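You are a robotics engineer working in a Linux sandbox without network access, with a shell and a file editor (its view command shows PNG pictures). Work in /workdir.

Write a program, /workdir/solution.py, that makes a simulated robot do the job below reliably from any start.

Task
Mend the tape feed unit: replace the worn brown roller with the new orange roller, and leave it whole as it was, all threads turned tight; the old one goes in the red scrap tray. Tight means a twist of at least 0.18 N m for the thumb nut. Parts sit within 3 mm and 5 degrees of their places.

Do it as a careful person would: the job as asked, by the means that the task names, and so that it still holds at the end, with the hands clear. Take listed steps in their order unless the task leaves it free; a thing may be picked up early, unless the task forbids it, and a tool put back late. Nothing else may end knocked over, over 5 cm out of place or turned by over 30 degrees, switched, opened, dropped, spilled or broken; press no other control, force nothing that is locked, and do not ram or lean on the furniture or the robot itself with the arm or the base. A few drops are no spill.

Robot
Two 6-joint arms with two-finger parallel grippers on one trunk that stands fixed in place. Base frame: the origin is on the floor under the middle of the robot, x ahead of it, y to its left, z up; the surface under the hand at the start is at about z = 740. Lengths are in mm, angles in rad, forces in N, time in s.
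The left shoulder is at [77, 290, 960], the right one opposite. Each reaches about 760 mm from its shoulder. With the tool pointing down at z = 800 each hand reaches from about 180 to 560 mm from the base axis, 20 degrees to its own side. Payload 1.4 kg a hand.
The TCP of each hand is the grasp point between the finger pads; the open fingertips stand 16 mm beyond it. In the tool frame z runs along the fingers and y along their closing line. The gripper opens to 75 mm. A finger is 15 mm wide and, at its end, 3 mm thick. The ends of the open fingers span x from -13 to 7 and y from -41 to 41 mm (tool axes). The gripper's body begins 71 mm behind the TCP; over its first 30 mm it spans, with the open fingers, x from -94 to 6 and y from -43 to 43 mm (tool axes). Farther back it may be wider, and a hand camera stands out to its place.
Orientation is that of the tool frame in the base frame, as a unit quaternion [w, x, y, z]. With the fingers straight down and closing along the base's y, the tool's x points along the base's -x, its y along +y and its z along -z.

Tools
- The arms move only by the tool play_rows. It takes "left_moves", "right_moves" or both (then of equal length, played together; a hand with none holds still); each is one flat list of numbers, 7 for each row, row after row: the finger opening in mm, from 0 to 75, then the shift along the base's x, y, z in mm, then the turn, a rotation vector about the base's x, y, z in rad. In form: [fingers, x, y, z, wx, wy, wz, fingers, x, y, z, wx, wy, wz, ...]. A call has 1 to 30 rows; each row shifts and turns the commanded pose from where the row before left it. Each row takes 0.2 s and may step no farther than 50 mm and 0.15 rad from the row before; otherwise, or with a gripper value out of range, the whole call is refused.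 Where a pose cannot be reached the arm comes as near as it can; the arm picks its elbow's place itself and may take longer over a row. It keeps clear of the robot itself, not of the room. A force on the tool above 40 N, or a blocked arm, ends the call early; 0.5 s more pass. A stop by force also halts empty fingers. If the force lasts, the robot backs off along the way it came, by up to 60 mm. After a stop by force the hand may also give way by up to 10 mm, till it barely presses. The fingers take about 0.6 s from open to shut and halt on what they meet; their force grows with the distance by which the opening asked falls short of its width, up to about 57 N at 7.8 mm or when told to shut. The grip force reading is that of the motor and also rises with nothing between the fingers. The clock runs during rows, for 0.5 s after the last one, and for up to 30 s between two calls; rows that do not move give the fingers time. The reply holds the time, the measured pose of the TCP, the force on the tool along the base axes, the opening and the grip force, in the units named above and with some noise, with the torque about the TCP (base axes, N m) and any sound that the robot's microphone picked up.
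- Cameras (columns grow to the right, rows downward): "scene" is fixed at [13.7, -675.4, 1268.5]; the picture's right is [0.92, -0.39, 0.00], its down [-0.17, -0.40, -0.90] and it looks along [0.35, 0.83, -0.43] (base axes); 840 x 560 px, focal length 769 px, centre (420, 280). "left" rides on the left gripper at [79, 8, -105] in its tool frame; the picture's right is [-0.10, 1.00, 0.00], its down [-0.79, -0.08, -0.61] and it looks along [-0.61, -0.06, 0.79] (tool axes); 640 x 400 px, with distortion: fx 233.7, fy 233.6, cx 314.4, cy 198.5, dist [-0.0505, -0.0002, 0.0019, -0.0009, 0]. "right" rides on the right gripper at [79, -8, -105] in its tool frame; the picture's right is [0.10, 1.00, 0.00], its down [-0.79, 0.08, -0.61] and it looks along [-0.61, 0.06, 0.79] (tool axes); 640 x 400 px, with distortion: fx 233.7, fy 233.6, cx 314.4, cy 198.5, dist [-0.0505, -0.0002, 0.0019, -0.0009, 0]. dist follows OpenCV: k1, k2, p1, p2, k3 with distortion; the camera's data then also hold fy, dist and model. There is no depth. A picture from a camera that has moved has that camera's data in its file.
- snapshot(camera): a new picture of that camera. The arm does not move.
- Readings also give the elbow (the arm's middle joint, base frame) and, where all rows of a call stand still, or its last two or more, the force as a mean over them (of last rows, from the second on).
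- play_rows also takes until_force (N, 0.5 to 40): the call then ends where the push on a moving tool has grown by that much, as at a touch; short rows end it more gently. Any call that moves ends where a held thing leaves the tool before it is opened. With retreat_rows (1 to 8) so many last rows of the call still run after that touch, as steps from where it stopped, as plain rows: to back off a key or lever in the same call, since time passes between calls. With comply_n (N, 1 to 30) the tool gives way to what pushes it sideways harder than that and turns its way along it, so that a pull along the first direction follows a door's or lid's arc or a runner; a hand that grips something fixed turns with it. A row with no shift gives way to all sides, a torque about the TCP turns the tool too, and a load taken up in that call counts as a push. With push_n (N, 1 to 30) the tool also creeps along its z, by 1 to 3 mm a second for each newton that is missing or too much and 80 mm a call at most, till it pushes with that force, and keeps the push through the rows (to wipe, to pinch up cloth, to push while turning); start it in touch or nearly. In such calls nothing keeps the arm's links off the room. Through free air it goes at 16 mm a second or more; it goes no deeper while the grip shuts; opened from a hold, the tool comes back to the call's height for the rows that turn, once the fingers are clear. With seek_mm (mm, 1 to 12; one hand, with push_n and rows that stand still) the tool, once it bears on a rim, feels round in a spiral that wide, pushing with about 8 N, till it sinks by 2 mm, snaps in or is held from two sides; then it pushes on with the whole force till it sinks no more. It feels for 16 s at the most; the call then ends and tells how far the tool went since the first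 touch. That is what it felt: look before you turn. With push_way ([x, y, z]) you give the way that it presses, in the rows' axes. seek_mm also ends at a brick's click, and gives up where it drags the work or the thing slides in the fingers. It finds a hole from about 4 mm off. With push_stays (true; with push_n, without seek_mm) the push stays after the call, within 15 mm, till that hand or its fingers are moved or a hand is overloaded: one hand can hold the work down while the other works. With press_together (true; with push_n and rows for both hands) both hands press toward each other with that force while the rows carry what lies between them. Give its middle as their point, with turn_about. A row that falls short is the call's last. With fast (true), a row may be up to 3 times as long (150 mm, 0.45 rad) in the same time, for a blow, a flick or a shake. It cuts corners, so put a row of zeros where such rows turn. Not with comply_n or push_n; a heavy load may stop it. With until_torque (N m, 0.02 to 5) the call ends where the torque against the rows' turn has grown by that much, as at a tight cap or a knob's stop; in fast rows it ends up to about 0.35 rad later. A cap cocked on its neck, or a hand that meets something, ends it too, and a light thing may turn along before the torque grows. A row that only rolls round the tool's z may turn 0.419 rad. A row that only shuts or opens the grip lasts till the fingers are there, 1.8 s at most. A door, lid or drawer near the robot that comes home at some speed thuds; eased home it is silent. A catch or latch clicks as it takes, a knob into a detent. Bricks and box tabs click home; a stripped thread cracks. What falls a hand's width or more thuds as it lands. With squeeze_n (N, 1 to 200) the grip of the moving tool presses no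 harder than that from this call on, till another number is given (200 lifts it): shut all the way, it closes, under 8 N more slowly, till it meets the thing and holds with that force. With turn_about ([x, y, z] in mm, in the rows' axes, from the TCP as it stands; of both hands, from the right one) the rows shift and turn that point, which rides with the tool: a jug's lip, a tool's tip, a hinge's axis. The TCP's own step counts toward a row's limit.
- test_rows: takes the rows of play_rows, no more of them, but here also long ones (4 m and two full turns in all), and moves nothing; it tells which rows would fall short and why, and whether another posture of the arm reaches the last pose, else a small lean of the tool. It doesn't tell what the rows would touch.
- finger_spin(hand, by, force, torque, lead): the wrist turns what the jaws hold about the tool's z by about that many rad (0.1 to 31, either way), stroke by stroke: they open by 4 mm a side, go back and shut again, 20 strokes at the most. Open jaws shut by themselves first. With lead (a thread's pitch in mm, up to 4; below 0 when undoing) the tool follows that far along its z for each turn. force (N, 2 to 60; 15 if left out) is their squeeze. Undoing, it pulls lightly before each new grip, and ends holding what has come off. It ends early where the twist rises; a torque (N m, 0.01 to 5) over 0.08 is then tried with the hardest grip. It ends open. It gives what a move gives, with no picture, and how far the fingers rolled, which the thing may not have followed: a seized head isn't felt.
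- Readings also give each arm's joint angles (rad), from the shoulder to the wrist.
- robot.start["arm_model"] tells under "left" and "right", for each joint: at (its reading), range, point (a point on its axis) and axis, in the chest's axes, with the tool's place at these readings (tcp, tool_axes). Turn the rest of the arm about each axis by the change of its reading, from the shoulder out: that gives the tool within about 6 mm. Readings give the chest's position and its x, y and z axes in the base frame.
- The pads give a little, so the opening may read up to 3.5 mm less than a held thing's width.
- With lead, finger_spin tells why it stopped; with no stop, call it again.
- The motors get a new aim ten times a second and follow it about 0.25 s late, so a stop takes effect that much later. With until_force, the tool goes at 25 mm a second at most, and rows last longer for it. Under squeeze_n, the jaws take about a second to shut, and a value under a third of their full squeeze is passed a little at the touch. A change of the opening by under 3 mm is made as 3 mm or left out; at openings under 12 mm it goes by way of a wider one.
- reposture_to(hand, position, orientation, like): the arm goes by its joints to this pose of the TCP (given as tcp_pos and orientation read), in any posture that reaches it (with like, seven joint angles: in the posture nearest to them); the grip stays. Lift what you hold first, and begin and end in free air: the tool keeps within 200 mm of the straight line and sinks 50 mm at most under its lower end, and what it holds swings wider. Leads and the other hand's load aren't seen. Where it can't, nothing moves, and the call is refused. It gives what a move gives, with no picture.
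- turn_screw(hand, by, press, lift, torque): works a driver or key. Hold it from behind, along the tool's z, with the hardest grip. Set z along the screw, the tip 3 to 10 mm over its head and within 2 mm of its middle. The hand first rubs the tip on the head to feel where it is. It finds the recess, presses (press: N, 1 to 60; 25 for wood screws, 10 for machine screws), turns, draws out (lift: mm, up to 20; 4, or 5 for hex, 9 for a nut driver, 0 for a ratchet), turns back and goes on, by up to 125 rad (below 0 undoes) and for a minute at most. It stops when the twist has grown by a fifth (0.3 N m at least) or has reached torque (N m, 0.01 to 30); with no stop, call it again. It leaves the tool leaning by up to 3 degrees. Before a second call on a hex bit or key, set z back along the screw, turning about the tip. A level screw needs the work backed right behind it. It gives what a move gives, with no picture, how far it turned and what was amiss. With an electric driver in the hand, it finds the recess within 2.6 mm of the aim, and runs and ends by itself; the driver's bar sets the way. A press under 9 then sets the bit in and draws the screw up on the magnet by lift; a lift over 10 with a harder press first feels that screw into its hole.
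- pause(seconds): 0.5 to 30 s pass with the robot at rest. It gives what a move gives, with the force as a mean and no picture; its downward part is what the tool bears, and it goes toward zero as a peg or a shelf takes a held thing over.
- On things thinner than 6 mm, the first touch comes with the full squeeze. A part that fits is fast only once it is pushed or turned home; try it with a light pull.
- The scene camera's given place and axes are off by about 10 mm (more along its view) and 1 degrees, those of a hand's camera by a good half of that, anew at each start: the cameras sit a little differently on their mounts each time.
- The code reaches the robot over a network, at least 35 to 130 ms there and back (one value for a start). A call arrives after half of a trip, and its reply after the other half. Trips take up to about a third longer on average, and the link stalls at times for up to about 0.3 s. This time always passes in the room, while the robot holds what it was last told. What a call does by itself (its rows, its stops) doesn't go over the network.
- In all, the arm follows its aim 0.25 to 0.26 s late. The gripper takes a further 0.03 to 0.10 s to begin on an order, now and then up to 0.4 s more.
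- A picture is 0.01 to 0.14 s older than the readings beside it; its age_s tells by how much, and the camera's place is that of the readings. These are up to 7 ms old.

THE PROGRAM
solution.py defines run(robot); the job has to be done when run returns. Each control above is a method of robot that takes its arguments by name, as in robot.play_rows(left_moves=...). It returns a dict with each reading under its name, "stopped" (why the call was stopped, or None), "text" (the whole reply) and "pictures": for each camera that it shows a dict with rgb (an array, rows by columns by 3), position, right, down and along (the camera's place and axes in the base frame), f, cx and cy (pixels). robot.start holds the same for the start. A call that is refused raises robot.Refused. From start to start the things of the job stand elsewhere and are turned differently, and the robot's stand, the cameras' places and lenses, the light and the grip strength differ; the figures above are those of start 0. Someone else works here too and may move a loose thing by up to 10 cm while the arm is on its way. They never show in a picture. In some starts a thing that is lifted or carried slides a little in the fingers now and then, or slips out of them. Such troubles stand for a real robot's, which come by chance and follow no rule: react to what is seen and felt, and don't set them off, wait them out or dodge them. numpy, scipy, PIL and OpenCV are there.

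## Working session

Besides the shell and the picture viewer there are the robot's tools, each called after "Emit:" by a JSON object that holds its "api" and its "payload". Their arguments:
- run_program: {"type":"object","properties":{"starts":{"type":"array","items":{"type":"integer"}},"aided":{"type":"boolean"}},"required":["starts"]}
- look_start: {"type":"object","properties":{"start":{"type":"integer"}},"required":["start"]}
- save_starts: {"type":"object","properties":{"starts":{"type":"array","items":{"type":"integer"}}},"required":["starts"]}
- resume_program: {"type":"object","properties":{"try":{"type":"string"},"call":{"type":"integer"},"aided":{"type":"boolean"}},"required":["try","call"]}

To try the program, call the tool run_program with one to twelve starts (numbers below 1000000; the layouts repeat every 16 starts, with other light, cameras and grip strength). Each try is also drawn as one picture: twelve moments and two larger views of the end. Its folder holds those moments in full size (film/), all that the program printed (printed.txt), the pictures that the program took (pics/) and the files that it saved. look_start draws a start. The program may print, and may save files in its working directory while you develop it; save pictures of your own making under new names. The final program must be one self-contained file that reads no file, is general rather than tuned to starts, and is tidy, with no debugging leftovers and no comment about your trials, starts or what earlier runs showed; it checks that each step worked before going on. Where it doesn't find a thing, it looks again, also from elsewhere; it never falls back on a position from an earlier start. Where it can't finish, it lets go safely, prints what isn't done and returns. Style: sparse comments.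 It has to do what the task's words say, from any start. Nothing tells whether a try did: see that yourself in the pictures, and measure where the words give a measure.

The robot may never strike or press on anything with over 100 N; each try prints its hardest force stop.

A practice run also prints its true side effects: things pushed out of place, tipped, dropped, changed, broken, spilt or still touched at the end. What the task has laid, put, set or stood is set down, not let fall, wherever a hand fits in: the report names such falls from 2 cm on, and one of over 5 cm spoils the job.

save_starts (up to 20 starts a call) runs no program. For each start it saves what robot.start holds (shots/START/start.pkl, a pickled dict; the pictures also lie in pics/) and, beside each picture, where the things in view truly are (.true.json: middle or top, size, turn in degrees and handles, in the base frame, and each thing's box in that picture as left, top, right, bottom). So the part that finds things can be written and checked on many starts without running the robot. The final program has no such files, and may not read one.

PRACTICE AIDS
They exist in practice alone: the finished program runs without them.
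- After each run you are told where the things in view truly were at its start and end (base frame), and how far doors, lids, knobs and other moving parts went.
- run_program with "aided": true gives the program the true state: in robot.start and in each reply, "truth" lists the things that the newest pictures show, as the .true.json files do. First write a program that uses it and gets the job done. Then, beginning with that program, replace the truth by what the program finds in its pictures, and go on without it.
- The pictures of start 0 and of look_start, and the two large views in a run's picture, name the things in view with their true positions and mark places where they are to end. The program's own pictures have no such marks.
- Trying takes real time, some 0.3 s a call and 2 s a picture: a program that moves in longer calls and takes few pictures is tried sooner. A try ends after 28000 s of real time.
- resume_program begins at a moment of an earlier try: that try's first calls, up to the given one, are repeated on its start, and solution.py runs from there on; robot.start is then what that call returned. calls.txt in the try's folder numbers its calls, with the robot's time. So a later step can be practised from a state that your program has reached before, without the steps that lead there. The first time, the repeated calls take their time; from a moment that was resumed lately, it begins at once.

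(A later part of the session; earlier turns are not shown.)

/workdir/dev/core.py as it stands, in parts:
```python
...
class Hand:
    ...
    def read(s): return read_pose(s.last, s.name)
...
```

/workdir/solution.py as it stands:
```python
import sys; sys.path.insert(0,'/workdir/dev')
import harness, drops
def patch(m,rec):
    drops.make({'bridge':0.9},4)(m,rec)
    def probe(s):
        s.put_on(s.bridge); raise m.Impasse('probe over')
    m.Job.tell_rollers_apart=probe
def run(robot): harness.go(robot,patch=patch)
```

Emit:
{"api": "run_program", "payload": {"starts": [320,321,323,326,327,332], "aided": true}}

```text
start 320: the program ran to its end; ended at 320 s after 201 calls; force stops 0; side effects: none; picture: runs/080_start320/film.png
truly, at the start (base frame, mm): blue pinch roller middle [367.0, -53.0, 794.0], turned -90.0 degrees; orange roller middle [273.0, 4.0, 751.0], turned 21.0 degrees; bearing bridge middle [367.0, -37.0, 814.0], turned -90.0 degrees; thumb nut middle [367.0, 25.0, 826.0], turned -90.0 degrees; thumb nut middle [367.0, -99.0, 826.0], turned -90.0 degrees; worn brown roller middle [367.0, -20.0, 791.0], turned -90.0 degrees; red scrap tray inside top [417.0, 263.0, 744.0], turned -87.0 degrees; red scrap tray middle [417.0, 263.0, 757.0], turned -87.0 degrees; leaflet middle [566.0, -110.0, 873.0], turned -94.0 degrees
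truly, at the end (base frame, mm): blue pinch roller middle [367.0, -53.0, 794.0], turned -90.0 degrees; orange roller middle [273.0, 4.0, 751.0], turned 21.0 degrees; bearing bridge middle [367.0, -37.0, 814.0], turned -90.0 degrees; thumb nut middle [336.0, 113.0, 748.0], turned -68.0 degrees; thumb nut middle [337.0, -187.0, 748.0], turned -90.0 degrees; worn brown roller middle [367.0, -20.0, 791.0], turned -90.0 degrees; red scrap tray inside top [417.0, 263.0, 744.0], turned -87.0 degrees; red scrap tray middle [417.0, 263.0, 757.0], turned -87.0 degrees; leaflet middle [566.0, -110.0, 873.0], turned -94.0 degrees
Trying FORCED DROP of bridge at [-36. -52.  78.] #105
Trying again: the bridge slipped out of the fingers.
Trying FORCED DROP of bridge at [-105.  -52.   80.] #138
Trying again: the bridge slipped out of the fingers.
Trying FORCED DROP of bridge at [ 0. -1. 78.] #168
Trying again: the bridge slipped out of the fingers.
Stopped, because probe over. Not done: tell which roller is the worn one; put the worn roller in the scrap tray; put the orange roller on; put the bri

start 321: the program ran to its end; ended at 331 s after 198 calls; force stops 0; side effects: none; picture: runs/080_start321/film.png
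truly, at the start (base frame, mm): blue pinch roller middle [467.0, -3.0, 794.0], turned -90.0 degrees; orange roller middle [363.0, -53.0, 751.0], turned -35.0 degrees; bearing bridge middle [467.0, 13.0, 814.0], turned -90.0 degrees; thumb nut middle [467.0, 75.0, 826.0], turned -90.0 degrees; thumb nut middle [467.0, -49.0, 826.0], turned -90.0 degrees; worn brown roller middle [467.0, 30.0, 791.0], turned -90.0 degrees; red scrap tray inside top [517.0, 313.0, 744.0], turned -87.0 degrees; red scrap tray middle [517.0, 313.0, 757.0], turned -87.0 degrees
truly, at the end (base frame, mm): blue pinch roller middle [467.0, -3.0, 794.0], turned -90.0 degrees; orange roller middle [363.0, -53.0, 751.0], turned -35.0 degrees; bearing bridge middle [467.0, 13.0, 814.0], turned -90.0 degrees; thumb nut middle [437.0, 159.0, 748.0], turned 103.0 degrees; thumb nut middle [436.0, -136.0, 748.0], turned 160.0 degrees; worn brown roller middle [467.0, 30.0, 791.0], turned -90.0 degrees; red scrap tray inside top [517.0, 313.0, 744.0], turned -87.0 degrees; red scrap tray middle [517.0, 313.0, 757.0], turned -87.0 degrees
Trying FORCED DROP of bridge at [-93.  75.  80.] #112
Trying again: the bridge slipped out of the fingers.
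Trying FORCED DROP of bridge at [ 2. -1. 77.] #128
Trying again: the bridge slipped out of the fingers.
Trying FORCED DROP of bridge at [-1. -1. 46.] #192
Trying again: the bridge slipped out of the fingers.
Stopped, because probe over. Not done: tell which roller is the worn one; put the worn roller in the scrap tray; put the orange roller on; put the bri

start 323: the program ran to its end; ended at 245 s after 143 calls; force stops 0; side effects: none; picture: runs/080_start323/film.png
truly, at the start (base frame, mm): blue pinch roller middle [367.0, -103.0, 794.0], turned -90.0 degrees; orange roller middle [237.0, -138.0, 751.0], turned 128.0 degrees; bearing bridge middle [367.0, -87.0, 814.0], turned -90.0 degrees; thumb nut middle [367.0, -25.0, 826.0], turned -90.0 degrees; thumb nut middle [367.0, -149.0, 826.0], turned -90.0 degrees; worn brown roller middle [367.0, -70.0, 791.0], turned -90.0 degrees; red scrap tray inside top [417.0, 213.0, 744.0], turned -87.0 degrees; red scrap tray middle [417.0, 213.0, 757.0], turned -87.0 degrees; leaflet middle [648.0, -213.0, 873.0], turned -97.0 degrees
truly, at the end (base frame, mm): blue pinch roller middle [367.0, -103.0, 794.0], turned -90.0 degrees; orange roller middle [237.0, -138.0, 751.0], turned 128.0 degrees; bearing bridge middle [367.0, -87.0, 814.0], turned -90.0 degrees; thumb nut middle [338.0, 58.0, 748.0], turned 35.0 degrees; thumb nut middle [338.0, -237.0, 748.0], turned 113.0 degrees; worn brown roller middle [367.0, -70.0, 791.0], turned -90.0 degrees; red scrap tray inside top [417.0, 213.0, 744.0], turned -87.0 degrees; red scrap tray middle [417.0, 213.0, 757.0], turned -87.0 degrees; leaflet middle [648.0, -213.0, 873.0], turned -97.0 degrees
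Stopped, because probe over. Not done: tell which roller is the worn one; put the worn roller in the scrap tray; put the orange roller on; put the bri

start 326: the program ran to its end; ended at 244 s after 143 calls; force stops 0; side effects: none; picture: runs/080_start326/film.png
truly, at the start (base frame, mm): blue pinch roller middle [417.0, -53.0, 794.0], turned -90.0 degrees; orange roller middle [352.0, -196.0, 751.0], turned -86.0 degrees; bearing bridge middle [417.0, -37.0, 814.0], turned -90.0 degrees; thumb nut middle [417.0, 25.0, 826.0], turned -90.0 degrees; thumb nut middle [417.0, -99.0, 826.0], turned -90.0 degrees; worn brown roller middle [417.0, -20.0, 791.0], turned -90.0 degrees; red scrap tray inside top [467.0, 263.0, 744.0], turned -87.0 degrees; red scrap tray middle [467.0, 263.0, 757.0], turned -87.0 degrees
truly, at the end (base frame, mm): blue pinch roller middle [417.0, -53.0, 794.0], turned -90.0 degrees; orange roller middle [352.0, -196.0, 751.0], turned -86.0 degrees; bearing bridge middle [417.0, -37.0, 814.0], turned -90.0 degrees; thumb nut middle [385.0, 110.0, 748.0], turned 59.0 degrees; thumb nut middle [432.0, -202.0, 748.0], turned -90.0 degrees; worn brown roller middle [417.0, -20.0, 791.0], turned -90.0 degrees; red scrap tray inside top [467.0, 263.0, 744.0], turned -87.0 degrees; red scrap tray middle [467.0, 263.0, 757.0], turned -87.0 degrees
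Trying again: the bridge slipped out of the fingers.
Stopped, because probe over. Not done: tell which roller is the worn one; put the worn roller in the scrap tray; put the orange roller on; put the bri

start 327: the program ran to its end; ended at 266 s after 168 calls; force stops 0; side effects: none; picture: runs/080_start327/film.png
truly, at the start (base frame, mm): blue pinch roller middle [417.0, -3.0, 794.0], turned -90.0 degrees; orange roller middle [370.0, -294.0, 751.0], turned 101.0 degrees; bearing bridge middle [417.0, 13.0, 814.0], turned -90.0 degrees; thumb nut middle [417.0, 75.0, 826.0], turned -90.0 degrees; thumb nut middle [417.0, -49.0, 826.0], turned -90.0 degrees; worn brown roller middle [417.0, 30.0, 791.0], turned -90.0 degrees; red scrap tray inside top [467.0, 313.0, 744.0], turned -87.0 degrees; red scrap tray middle [467.0, 313.0, 757.0], turned -87.0 degrees
truly, at the end (base frame, mm): blue pinch roller middle [417.0, -3.0, 794.0], turned -90.0 degrees; orange roller middle [370.0, -294.0, 751.0], turned 101.0 degrees; bearing bridge middle [417.0, 13.0, 814.0], turned -89.0 degrees; thumb nut middle [385.0, 158.0, 748.0], turned 96.0 degrees; thumb nut middle [384.0, -137.0, 748.0], turned 157.0 degrees; worn brown roller middle [417.0, 30.0, 791.0], turned -90.0 degrees; red scrap tray inside top [467.0, 313.0, 744.0], turned -87.0 degrees; red scrap tray middle [467.0, 313.0, 757.0], turned -87.0 degrees
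Trying FORCED DROP of bridge at [-105.   -2.   26.] #108
Trying again: the bridge slipped out of the fingers.
Trying FORCED DROP of bridge at [-59.  -0.  79.] #124
Trying again: the bridge slipped out of the fingers.
Trying FORCED DROP of bridge at [-91.  -1.  76.] #140
Trying again: the bridge slipped out of the fingers.
Trying FORCED DROP of bridge at [ 1.  0. 51.] #162
Trying again: the bridge slipped out of the fingers.
Stopped, because probe over. Not done: tell which roller is the worn one; put the worn roller in the scrap tray; put the orange roller on; put the bri

start 332: the program ran to its end; ended at 241 s after 140 calls; force stops 0; side effects: none; picture: runs/080_start332/film.png
truly, at the start (base frame, mm): blue pinch roller middle [467.0, -153.0, 794.0], turned -90.0 degrees; orange roller middle [453.0, -289.0, 751.0], turned 117.0 degrees; bearing bridge middle [467.0, -137.0, 814.0], turned -90.0 degrees; thumb nut middle [467.0, -75.0, 826.0], turned -90.0 degrees; thumb nut middle [467.0, -199.0, 826.0], turned -90.0 degrees; worn brown roller middle [467.0, -120.0, 791.0], turned -90.0 degrees; red scrap tray inside top [517.0, 163.0, 744.0], turned -87.0 degrees; red scrap tray middle [517.0, 163.0, 757.0], turned -87.0 degrees; leaflet middle [641.0, -170.0, 873.0], turned -84.0 degrees
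truly, at the end (base frame, mm): blue pinch roller middle [467.0, -153.0, 794.0], turned -90.0 degrees; orange roller middle [453.0, -289.0, 751.0], turned 117.0 degrees; bearing bridge middle [467.0, -137.0, 814.0], turned -90.0 degrees; thumb nut middle [433.0, 11.0, 748.0], turned -108.0 degrees; thumb nut middle [374.0, -290.0, 748.0], turned -85.0 degrees; worn brown roller middle [467.0, -120.0, 791.0], turned -90.0 degrees; red scrap tray inside top [517.0, 163.0, 744.0], turned -87.0 degrees; red scrap tray middle [517.0, 163.0, 757.0], turned -87.0 degrees; leaflet middle [641.0, -170.0, 873.0], turned -84.0 degrees
Trying FORCED DROP of bridge at [-105.   -0.  -30.] #107
Trying again: the bridge slipped out of the fingers.
Stopped, because probe over. Not done: tell which roller is the worn one; put the worn roller in the scrap tray; put the orange roller on; put the bri
```

```bash
cd /workdir && cp dev/main.py solution.py && python -c "import ast;ast.parse(open('solution.py').read())" && python -m pyflakes solution.py 2>&1 | head
```

```text
python3.13: No module named pyflakes
```

Emit:
{"api": "run_program", "payload": {"starts": [372,373,374,375,376,377,378,379,380,381,382,383]}}

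```text
start 372: the program ran to its end; ended at 557 s after 332 calls; force stops 0; side effects: none; picture: runs/081_start372/film.png
truly, at the start (base frame, mm): blue pinch roller middle [367.0, -3.0, 794.0], turned -90.0 degrees; orange roller middle [284.0, -74.0, 751.0], turned -79.0 degrees; bearing bridge middle [367.0, 13.0, 814.0], turned -90.0 degrees; thumb nut middle [367.0, 75.0, 826.0], turned -90.0 degrees; thumb nut middle [367.0, -49.0, 826.0], turned -90.0 degrees; worn brown roller middle [367.0, 30.0, 791.0], turned -90.0 degrees; red scrap tray inside top [417.0, 313.0, 744.0], turned -87.0 degrees; red scrap tray middle [417.0, 313.0, 757.0], turned -87.0 degrees; leaflet middle [659.0, 129.0, 873.0], turned -88.0 degrees
truly, at the end (base frame, mm): blue pinch roller middle [367.0, -3.0, 794.0], turned -90.0 degrees; orange roller middle [367.0, 30.0, 791.0], turned -13.0 degrees; bearing bridge middle [367.0, 13.0, 814.0], turned -90.0 degrees; thumb nut middle [367.0, 75.0, 826.0], turned -89.0 degrees; thumb nut middle [367.0, -49.0, 826.0], turned -92.0 degrees; worn brown roller middle [420.0, 315.0, 755.0], turned -90.0 degrees; red scrap tray inside top [417.0, 313.0, 744.0], turned -87.0 degrees; red scrap tray middle [417.0, 313.0, 757.0], turned -87.0 degrees
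Done: find the unit, the new roller and the tray.
Done: take the first thumb nut off.
Done: take the second thumb nut off.
Done: take the bridge off.
Done: tell which roller is the worn one.
Done: put the worn roller in the scrap tray.
Done: put the orange roller on.
Done: put the bridge back.
Done: screw the first thumb nut tight.
Done: screw the second thumb nut tight.

start 373: the program ran to its end; ended at 572 s after 347 calls; force stops 0; side effects: none; picture: runs/081_start373/film.png
truly, at the start (base frame, mm): blue pinch roller middle [367.0, -103.0, 794.0], turned -90.0 degrees; orange roller middle [273.0, -149.0, 751.0], turned 33.0 degrees; bearing bridge middle [367.0, -87.0, 814.0], turned -90.0 degrees; thumb nut middle [367.0, -25.0, 826.0], turned -90.0 degrees; thumb nut middle [367.0, -149.0, 826.0], turned -90.0 degrees; worn brown roller middle [367.0, -70.0, 791.0], turned -90.0 degrees; red scrap tray inside top [417.0, 213.0, 744.0], turned -87.0 degrees; red scrap tray middle [417.0, 213.0, 757.0], turned -87.0 degrees; leaflet middle [684.0, -154.0, 873.0], turned -78.0 degrees
truly, at the end (base frame, mm): blue pinch roller middle [367.0, -103.0, 794.0], turned -90.0 degrees; orange roller middle [367.0, -70.0, 791.0], turned 32.0 degrees; bearing bridge middle [367.0, -87.0, 814.0], turned -90.0 degrees; thumb nut middle [367.0, -25.0, 826.0], turned 157.0 degrees; thumb nut middle [367.0, -149.0, 826.0], turned -75.0 degrees; worn brown roller middle [413.0, 217.0, 755.0], turned -90.0 degrees; red scrap tray inside top [417.0, 213.0, 744.0], turned -87.0 degrees; red scrap tray middle [417.0, 213.0, 757.0], turned -87.0 degrees
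Done: find the unit, the new roller and the tray.
Done: take the first thumb nut off.
Trying again: the unit does not show clearly.
Done: take the second thumb nut off.
Done: take the bridge off.
Done: tell which roller is the worn one.
Done: put the worn roller in the scrap tray.
Done: put the orange roller on.
Done: put the bridge back.
Done: screw the first thumb nut tight.
Done: screw the second thumb nut tight.

start 374: the program ran to its end; ended at 544 s after 331 calls; force stops 0; side effects: none; picture: runs/081_start374/film.png
truly, at the start (base frame, mm): blue pinch roller middle [417.0, -53.0, 794.0], turned -90.0 degrees; orange roller middle [352.0, -196.0, 751.0], turned -86.0 degrees; bearing bridge middle [417.0, -37.0, 814.0], turned -90.0 degrees; thumb nut middle [417.0, 25.0, 826.0], turned -90.0 degrees; thumb nut middle [417.0, -99.0, 826.0], turned -90.0 degrees; worn brown roller middle [417.0, -20.0, 791.0], turned -90.0 degrees; red scrap tray inside top [467.0, 263.0, 744.0], turned -87.0 degrees; red scrap tray middle [467.0, 263.0, 757.0], turned -87.0 degrees
truly, at the end (base frame, mm): blue pinch roller middle [417.0, -53.0, 794.0], turned -90.0 degrees; orange roller middle [417.0, -20.0, 791.0], turned 5.0 degrees; bearing bridge middle [417.0, -37.0, 814.0], turned -90.0 degrees; thumb nut middle [417.0, 25.0, 826.0], turned 26.0 degrees; thumb nut middle [417.0, -99.0, 826.0], turned 12.0 degrees; worn brown roller middle [472.0, 267.0, 755.0], turned -90.0 degrees; red scrap tray inside top [467.0, 263.0, 744.0], turned -87.0 degrees; red scrap tray middle [467.0, 263.0, 757.0], turned -87.0 degrees
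Done: find the unit, the new roller and the tray.
Done: take the first thumb nut off.
Done: take the second thumb nut off.
Done: take the bridge off.
Done: tell which roller is the worn one.
Done: put the worn roller in the scrap tray.
Done: put the orange roller on.
Done: put the bridge back.
Done: screw the first thumb nut tight.
Done: screw the second thumb nut tight.

start 375: the program ran to its end; ended at 550 s after 332 calls; force stops 0; side effects: none; picture: runs/081_start375/film.png
truly, at the start (base frame, mm): blue pinch roller middle [417.0, -3.0, 794.0], turned -90.0 degrees; orange roller middle [370.0, -294.0, 751.0], turned 101.0 degrees; bearing bridge middle [417.0, 13.0, 814.0], turned -90.0 degrees; thumb nut middle [417.0, 75.0, 826.0], turned -90.0 degrees; thumb nut middle [417.0, -49.0, 826.0], turned -90.0 degrees; worn brown roller middle [417.0, 30.0, 791.0], turned -90.0 degrees; red scrap tray inside top [467.0, 313.0, 744.0], turned -87.0 degrees; red scrap tray middle [467.0, 313.0, 757.0], turned -87.0 degrees; leaflet middle [687.0, -106.0, 873.0], turned -69.0 degrees
truly, at the end (base frame, mm): blue pinch roller middle [417.0, -3.0, 794.0], turned -90.0 degrees; orange roller middle [417.0, 30.0, 791.0], turned -169.0 degrees; bearing bridge middle [417.0, 13.0, 814.0], turned -90.0 degrees; thumb nut middle [417.0, 75.0, 826.0], turned -94.0 degrees; thumb nut middle [417.0, -49.0, 826.0], turned -93.0 degrees; worn brown roller middle [470.0, 315.0, 755.0], turned -91.0 degrees; red scrap tray inside top [467.0, 313.0, 744.0], turned -87.0 degrees; red scrap tray middle [467.0, 313.0, 757.0], turned -87.0 degrees
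Done: find the unit, the new roller and the tray.
Done: take the first thumb nut off.
Done: take the second thumb nut off.
Done: take the bridge off.
Done: tell which roller is the worn one.
Done: put the worn roller in the scrap tray.
Done: put the orange roller on.
Done: put the bridge back.
Done: screw the first thumb nut tight.
Done: screw the second thumb nut tight.

start 376: the program ran to its end; ended at 570 s after 341 calls; force stops 0; side effects: none; picture: runs/081_start376/film.png
truly, at the start (base frame, mm): blue pinch roller middle [417.0, -103.0, 794.0], turned -90.0 degrees; orange roller middle [366.0, -224.0, 751.0], turned 106.0 degrees; bearing bridge middle [417.0, -87.0, 814.0], turned -90.0 degrees; thumb nut middle [417.0, -25.0, 826.0], turned -90.0 degrees; thumb nut middle [417.0, -149.0, 826.0], turned -90.0 degrees; worn brown roller middle [417.0, -70.0, 791.0], turned -90.0 degrees; red scrap tray inside top [467.0, 213.0, 744.0], turned -87.0 degrees; red scrap tray middle [467.0, 213.0, 757.0], turned -87.0 degrees; leaflet middle [657.0, -206.0, 873.0], turned -82.0 degrees
truly, at the end (base frame, mm): blue pinch roller middle [417.0, -103.0, 794.0], turned -90.0 degrees; orange roller middle [417.0, -70.0, 791.0], turned 112.0 degrees; bearing bridge middle [417.0, -87.0, 814.0], turned -90.0 degrees; thumb nut middle [417.0, -25.0, 826.0], turned -24.0 degrees; thumb nut middle [417.0, -149.0, 826.0], turned -59.0 degrees; worn brown roller middle [469.0, 215.0, 755.0], turned -91.0 degrees; red scrap tray inside top [468.0, 213.0, 744.0], turned -87.0 degrees; red scrap tray middle [468.0, 213.0, 757.0], turned -87.0 degrees; leaflet middle [657.0, -206.0, 873.0], turned -82.0 degrees
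Done: find the unit, the new roller and the tray.
Done: take the first thumb nut off.
Done: take the second thumb nut off.
Done: take the bridge off.
Done: tell which roller is the worn one.
Done: put the worn roller in the scrap tray.
Done: put the orange roller on.
Done: put the bridge back.
Done: screw the first thumb nut tight.
Done: screw the second thumb nut tight.

start 377: the program ran to its end; ended at 604 s after 353 calls; force stops 0; side effects: none; picture: runs/081_start377/film.png
truly, at the start (base frame, mm): blue pinch roller middle [367.0, -53.0, 794.0], turned -90.0 degrees; orange roller middle [274.0, -220.0, 751.0], turned 95.0 degrees; bearing bridge middle [367.0, -37.0, 814.0], turned -90.0 degrees; thumb nut middle [367.0, 25.0, 826.0], turned -90.0 degrees; thumb nut middle [367.0, -99.0, 826.0], turned -90.0 degrees; worn brown roller middle [367.0, -20.0, 791.0], turned -90.0 degrees; red scrap tray inside top [417.0, 263.0, 744.0], turned -87.0 degrees; red scrap tray middle [417.0, 263.0, 757.0], turned -87.0 degrees; leaflet middle [642.0, -138.0, 873.0], turned -83.0 degrees
truly, at the end (base frame, mm): blue pinch roller middle [367.0, -53.0, 794.0], turned -90.0 degrees; orange roller middle [367.0, -20.0, 791.0], turned 109.0 degrees; bearing bridge middle [367.0, -37.0, 814.0], turned -90.0 degrees; thumb nut middle [367.0, 25.0, 826.0], turned 81.0 degrees; thumb nut middle [367.0, -99.0, 826.0], turned -36.0 degrees; worn brown roller middle [418.0, 262.0, 755.0], turned -90.0 degrees; red scrap tray inside top [417.0, 263.0, 744.0], turned -87.0 degrees; red scrap tray middle [417.0, 263.0, 757.0], turned -87.0 degrees; leaflet middle [642.0, -138.0, 873.0], turned -83.0 degrees
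Done: find the unit, the new roller and the tray.
Done: take the first thumb nut off.
Done: take the second thumb nut off.
Done: take the bridge off.
Done: tell which roller is the worn one.
Done: put the worn roller in the scrap tray.
Done: put the orange roller on.
Done: put the bridge back.
Done: screw the first thumb nut tight.
Done: screw the second thumb nut tight.

start 378: the program ran to its end; ended at 643 s after 387 calls; force stops 0; side effects: none; picture: runs/081_start378/film.png
truly, at the start (base frame, mm): blue pinch roller middle [417.0, -53.0, 794.0], turned -90.0 degrees; orange roller middle [362.0, -219.0, 751.0], turned -71.0 degrees; bearing bridge middle [417.0, -37.0, 814.0], turned -90.0 degrees; thumb nut middle [417.0, 25.0, 826.0], turned -90.0 degrees; thumb nut middle [417.0, -99.0, 826.0], turned -90.0 degrees; worn brown roller middle [417.0, -20.0, 791.0], turned -90.0 degrees; red scrap tray inside top [467.0, 263.0, 744.0], turned -87.0 degrees; leaflet middle [616.0, -80.0, 873.0], turned -93.0 degrees; red scrap tray middle [467.0, 263.0, 757.0], turned -87.0 degrees
truly, at the end (base frame, mm): blue pinch roller middle [417.0, -53.0, 794.0], turned -90.0 degrees; orange roller middle [417.0, -20.0, 791.0], turned 18.0 degrees; bearing bridge middle [417.0, -37.0, 814.0], turned -90.0 degrees; thumb nut middle [417.0, 25.0, 826.0], turned -146.0 degrees; thumb nut middle [417.0, -99.0, 826.0], turned -48.0 degrees; worn brown roller middle [471.0, 269.0, 755.0], turned -90.0 degrees; red scrap tray inside top [468.0, 263.0, 744.0], turned -87.0 degrees; red scrap tray middle [468.0, 263.0, 757.0], turned -87.0 degrees
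Done: find the unit, the new roller and the tray.
Done: take the first thumb nut off.
Done: take the second thumb nut off.
Done: take the bridge off.
Done: tell which roller is the worn one.
Done: put the worn roller in the scrap tray.
Done: put the orange roller on.
Done: put the bridge back.
Done: screw the first thumb nut tight.
Trying again: the thumb nut slipped out of the fingers.
Done: screw the second thumb nut tight.

start 379: the program ran to its end; ended at 532 s after 329 calls; force stops 0; side effects: none; picture: runs/081_start379/film.png
truly, at the start (base frame, mm): blue pinch roller middle [367.0, -53.0, 794.0], turned -90.0 degrees; orange roller middle [290.0, -173.0, 751.0], turned 109.0 degrees; bearing bridge middle [367.0, -37.0, 814.0], turned -90.0 degrees; thumb nut middle [367.0, 25.0, 826.0], turned -90.0 degrees; thumb nut middle [367.0, -99.0, 826.0], turned -90.0 degrees; worn brown roller middle [367.0, -20.0, 791.0], turned -90.0 degrees; red scrap tray inside top [417.0, 263.0, 744.0], turned -87.0 degrees; red scrap tray middle [417.0, 263.0, 757.0], turned -87.0 degrees; leaflet middle [542.0, -140.0, 873.0], turned -96.0 degrees
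truly, at the end (base frame, mm): blue pinch roller middle [367.0, -53.0, 794.0], turned -90.0 degrees; orange roller middle [367.0, -20.0, 791.0], turned 137.0 degrees; bearing bridge middle [367.0, -36.0, 814.0], turned -90.0 degrees; thumb nut middle [367.0, 25.0, 826.0], turned -88.0 degrees; thumb nut middle [367.0, -99.0, 826.0], turned -3.0 degrees; worn brown roller middle [414.0, 260.0, 755.0], turned -90.0 degrees; red scrap tray inside top [417.0, 263.0, 744.0], turned -87.0 degrees; red scrap tray middle [417.0, 263.0, 757.0], turned -87.0 degrees; leaflet middle [542.0, -140.0, 873.0], turned -96.0 degrees
Done: find the unit, the new roller and the tray.
Done: take the first thumb nut off.
Done: take the second thumb nut off.
Done: take the bridge off.
Done: tell which roller is the worn one.
Done: put the worn roller in the scrap tray.
Done: put the orange roller on.
Done: put the bridge back.
Done: screw the first thumb nut tight.
Done: screw the second thumb nut tight.

start 380: the program ran to its end; ended at 586 s after 361 calls; force stops 0; side effects: none; picture: runs/081_start380/film.png
truly, at the start (base frame, mm): blue pinch roller middle [467.0, -153.0, 794.0], turned -90.0 degrees; orange roller middle [453.0, -289.0, 751.0], turned 117.0 degrees; bearing bridge middle [467.0, -137.0, 814.0], turned -90.0 degrees; thumb nut middle [467.0, -75.0, 826.0], turned -90.0 degrees; thumb nut middle [467.0, -199.0, 826.0], turned -90.0 degrees; worn brown roller middle [467.0, -120.0, 791.0], turned -90.0 degrees; red scrap tray inside top [517.0, 163.0, 744.0], turned -87.0 degrees; red scrap tray middle [517.0, 163.0, 757.0], turned -87.0 degrees; leaflet middle [641.0, -170.0, 873.0], turned -84.0 degrees
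truly, at the end (base frame, mm): blue pinch roller middle [467.0, -153.0, 794.0], turned -90.0 degrees; orange roller middle [467.0, -120.0, 791.0], turned -93.0 degrees; bearing bridge middle [467.0, -137.0, 814.0], turned -90.0 degrees; thumb nut middle [467.0, -75.0, 826.0], turned 0.0 degrees; thumb nut middle [467.0, -199.0, 826.0], turned 9.0 degrees; worn brown roller middle [517.0, 161.0, 755.0], turned -90.0 degrees; red scrap tray inside top [517.0, 163.0, 744.0], turned -87.0 degrees; red scrap tray middle [517.0, 163.0, 757.0], turned -87.0 degrees; leaflet middle [641.0, -170.0, 873.0], turned -84.0 degrees
Done: find the unit, the new roller and the tray.
Done: take the first thumb nut off.
Done: take the second thumb nut off.
Done: take the bridge off.
Done: tell which roller is the worn one.
Done: put the worn roller in the scrap tray.
Done: put the orange roller on.
Done: put the bridge back.
Done: screw the first thumb nut tight.
Done: screw the second thumb nut tight.

start 381: the program ran to its end; ended at 587 s after 374 calls; force stops 0; side effects: none; picture: runs/081_start381/film.png
truly, at the start (base frame, mm): blue pinch roller middle [467.0, -103.0, 794.0], turned -90.0 degrees; orange roller middle [427.0, -425.0, 751.0], turned -115.0 degrees; bearing bridge middle [467.0, -87.0, 814.0], turned -90.0 degrees; thumb nut middle [467.0, -25.0, 826.0], turned -90.0 degrees; thumb nut middle [467.0, -149.0, 826.0], turned -90.0 degrees; worn brown roller middle [467.0, -70.0, 791.0], turned -90.0 degrees; red scrap tray inside top [517.0, 213.0, 744.0], turned -87.0 degrees; red scrap tray middle [517.0, 213.0, 757.0], turned -87.0 degrees
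truly, at the end (base frame, mm): blue pinch roller middle [467.0, -103.0, 794.0], turned -90.0 degrees; orange roller middle [467.0, -70.0, 791.0], turned 17.0 degrees; bearing bridge middle [467.0, -87.0, 814.0], turned -90.0 degrees; thumb nut middle [467.0, -25.0, 826.0], turned 125.0 degrees; thumb nut middle [467.0, -149.0, 826.0], turned 145.0 degrees; worn brown roller middle [515.0, 207.0, 755.0], turned -90.0 degrees; red scrap tray inside top [517.0, 213.0, 744.0], turned -87.0 degrees; red scrap tray middle [517.0, 213.0, 757.0], turned -87.0 degrees
Done: find the unit, the new roller and the tray.
Done: take the first thumb nut off.
Done: take the second thumb nut off.
Done: take the bridge off.
Done: tell which roller is the worn one.
Done: put the worn roller in the scrap tray.
Done: put the orange roller on.
Done: put the bridge back.
Done: screw the first thumb nut tight.
Done: screw the second thumb nut tight.

start 382: the program ran to its end; ended at 564 s after 343 calls; force stops 0; side effects: none; picture: runs/081_start382/film.png
truly, at the start (base frame, mm): blue pinch roller middle [467.0, -3.0, 794.0], turned -90.0 degrees; orange roller middle [331.0, -33.0, 751.0], turned 159.0 degrees; bearing bridge middle [467.0, 13.0, 814.0], turned -90.0 degrees; thumb nut middle [467.0, 75.0, 826.0], turned -90.0 degrees; thumb nut middle [467.0, -49.0, 826.0], turned -90.0 degrees; worn brown roller middle [467.0, 30.0, 791.0], turned -90.0 degrees; red scrap tray inside top [517.0, 313.0, 744.0], turned -87.0 degrees; red scrap tray middle [517.0, 313.0, 757.0], turned -87.0 degrees; leaflet middle [680.0, -123.0, 873.0], turned -79.0 degrees
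truly, at the end (base frame, mm): blue pinch roller middle [467.0, -3.0, 794.0], turned -90.0 degrees; orange roller middle [467.0, 30.0, 791.0], turned -149.0 degrees; bearing bridge middle [467.0, 13.0, 814.0], turned -90.0 degrees; thumb nut middle [467.0, 75.0, 826.0], turned -16.0 degrees; thumb nut middle [467.0, -49.0, 826.0], turned -38.0 degrees; worn brown roller middle [519.0, 318.0, 755.0], turned -76.0 degrees; red scrap tray inside top [517.0, 313.0, 744.0], turned -87.0 degrees; red scrap tray middle [517.0, 313.0, 757.0], turned -87.0 degrees
Done: find the unit, the new roller and the tray.
Done: take the first thumb nut off.
Done: take the second thumb nut off.
Done: take the bridge off.
Done: tell which roller is the worn one.
Done: put the worn roller in the scrap tray.
Done: put the orange roller on.
Done: put the bridge back.
Done: screw the first thumb nut tight.
Done: screw the second thumb nut tight.

start 383: the program ran to its end; ended at 576 s after 354 calls; force stops 0; side effects: none; picture: runs/081_start383/film.png
truly, at the start (base frame, mm): blue pinch roller middle [367.0, 47.0, 794.0], turned -90.0 degrees; orange roller middle [215.0, 18.0, 751.0], turned -36.0 degrees; bearing bridge middle [367.0, 63.0, 814.0], turned -90.0 degrees; thumb nut middle [367.0, 125.0, 826.0], turned -90.0 degrees; thumb nut middle [367.0, 1.0, 826.0], turned -90.0 degrees; worn brown roller middle [367.0, 80.0, 791.0], turned -90.0 degrees; red scrap tray inside top [417.0, 363.0, 744.0], turned -87.0 degrees; red scrap tray middle [417.0, 363.0, 757.0], turned -87.0 degrees; leaflet middle [656.0, 37.0, 873.0], turned -79.0 degrees
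truly, at the end (base frame, mm): blue pinch roller middle [367.0, 47.0, 794.0], turned -90.0 degrees; orange roller middle [367.0, 80.0, 791.0], turned 11.0 degrees; bearing bridge middle [367.0, 63.0, 814.0], turned -90.0 degrees; thumb nut middle [367.0, 125.0, 826.0], turned 100.0 degrees; thumb nut middle [367.0, 1.0, 826.0], turned -22.0 degrees; worn brown roller middle [413.0, 378.0, 755.0], turned -74.0 degrees; red scrap tray inside top [417.0, 363.0, 744.0], turned -87.0 degrees; red scrap tray middle [417.0, 363.0, 757.0], turned -87.0 degrees
Done: find the unit, the new roller and the tray.
Done: take the first thumb nut off.
Done: take the second thumb nut off.
Done: take the bridge off.
Done: tell which roller is the worn one.
Done: put the worn roller in the scrap tray.
Done: put the orange roller on.
Done: put the bridge back.
Done: screw the first thumb nut tight.
Done: screw the second thumb nut tight.
```

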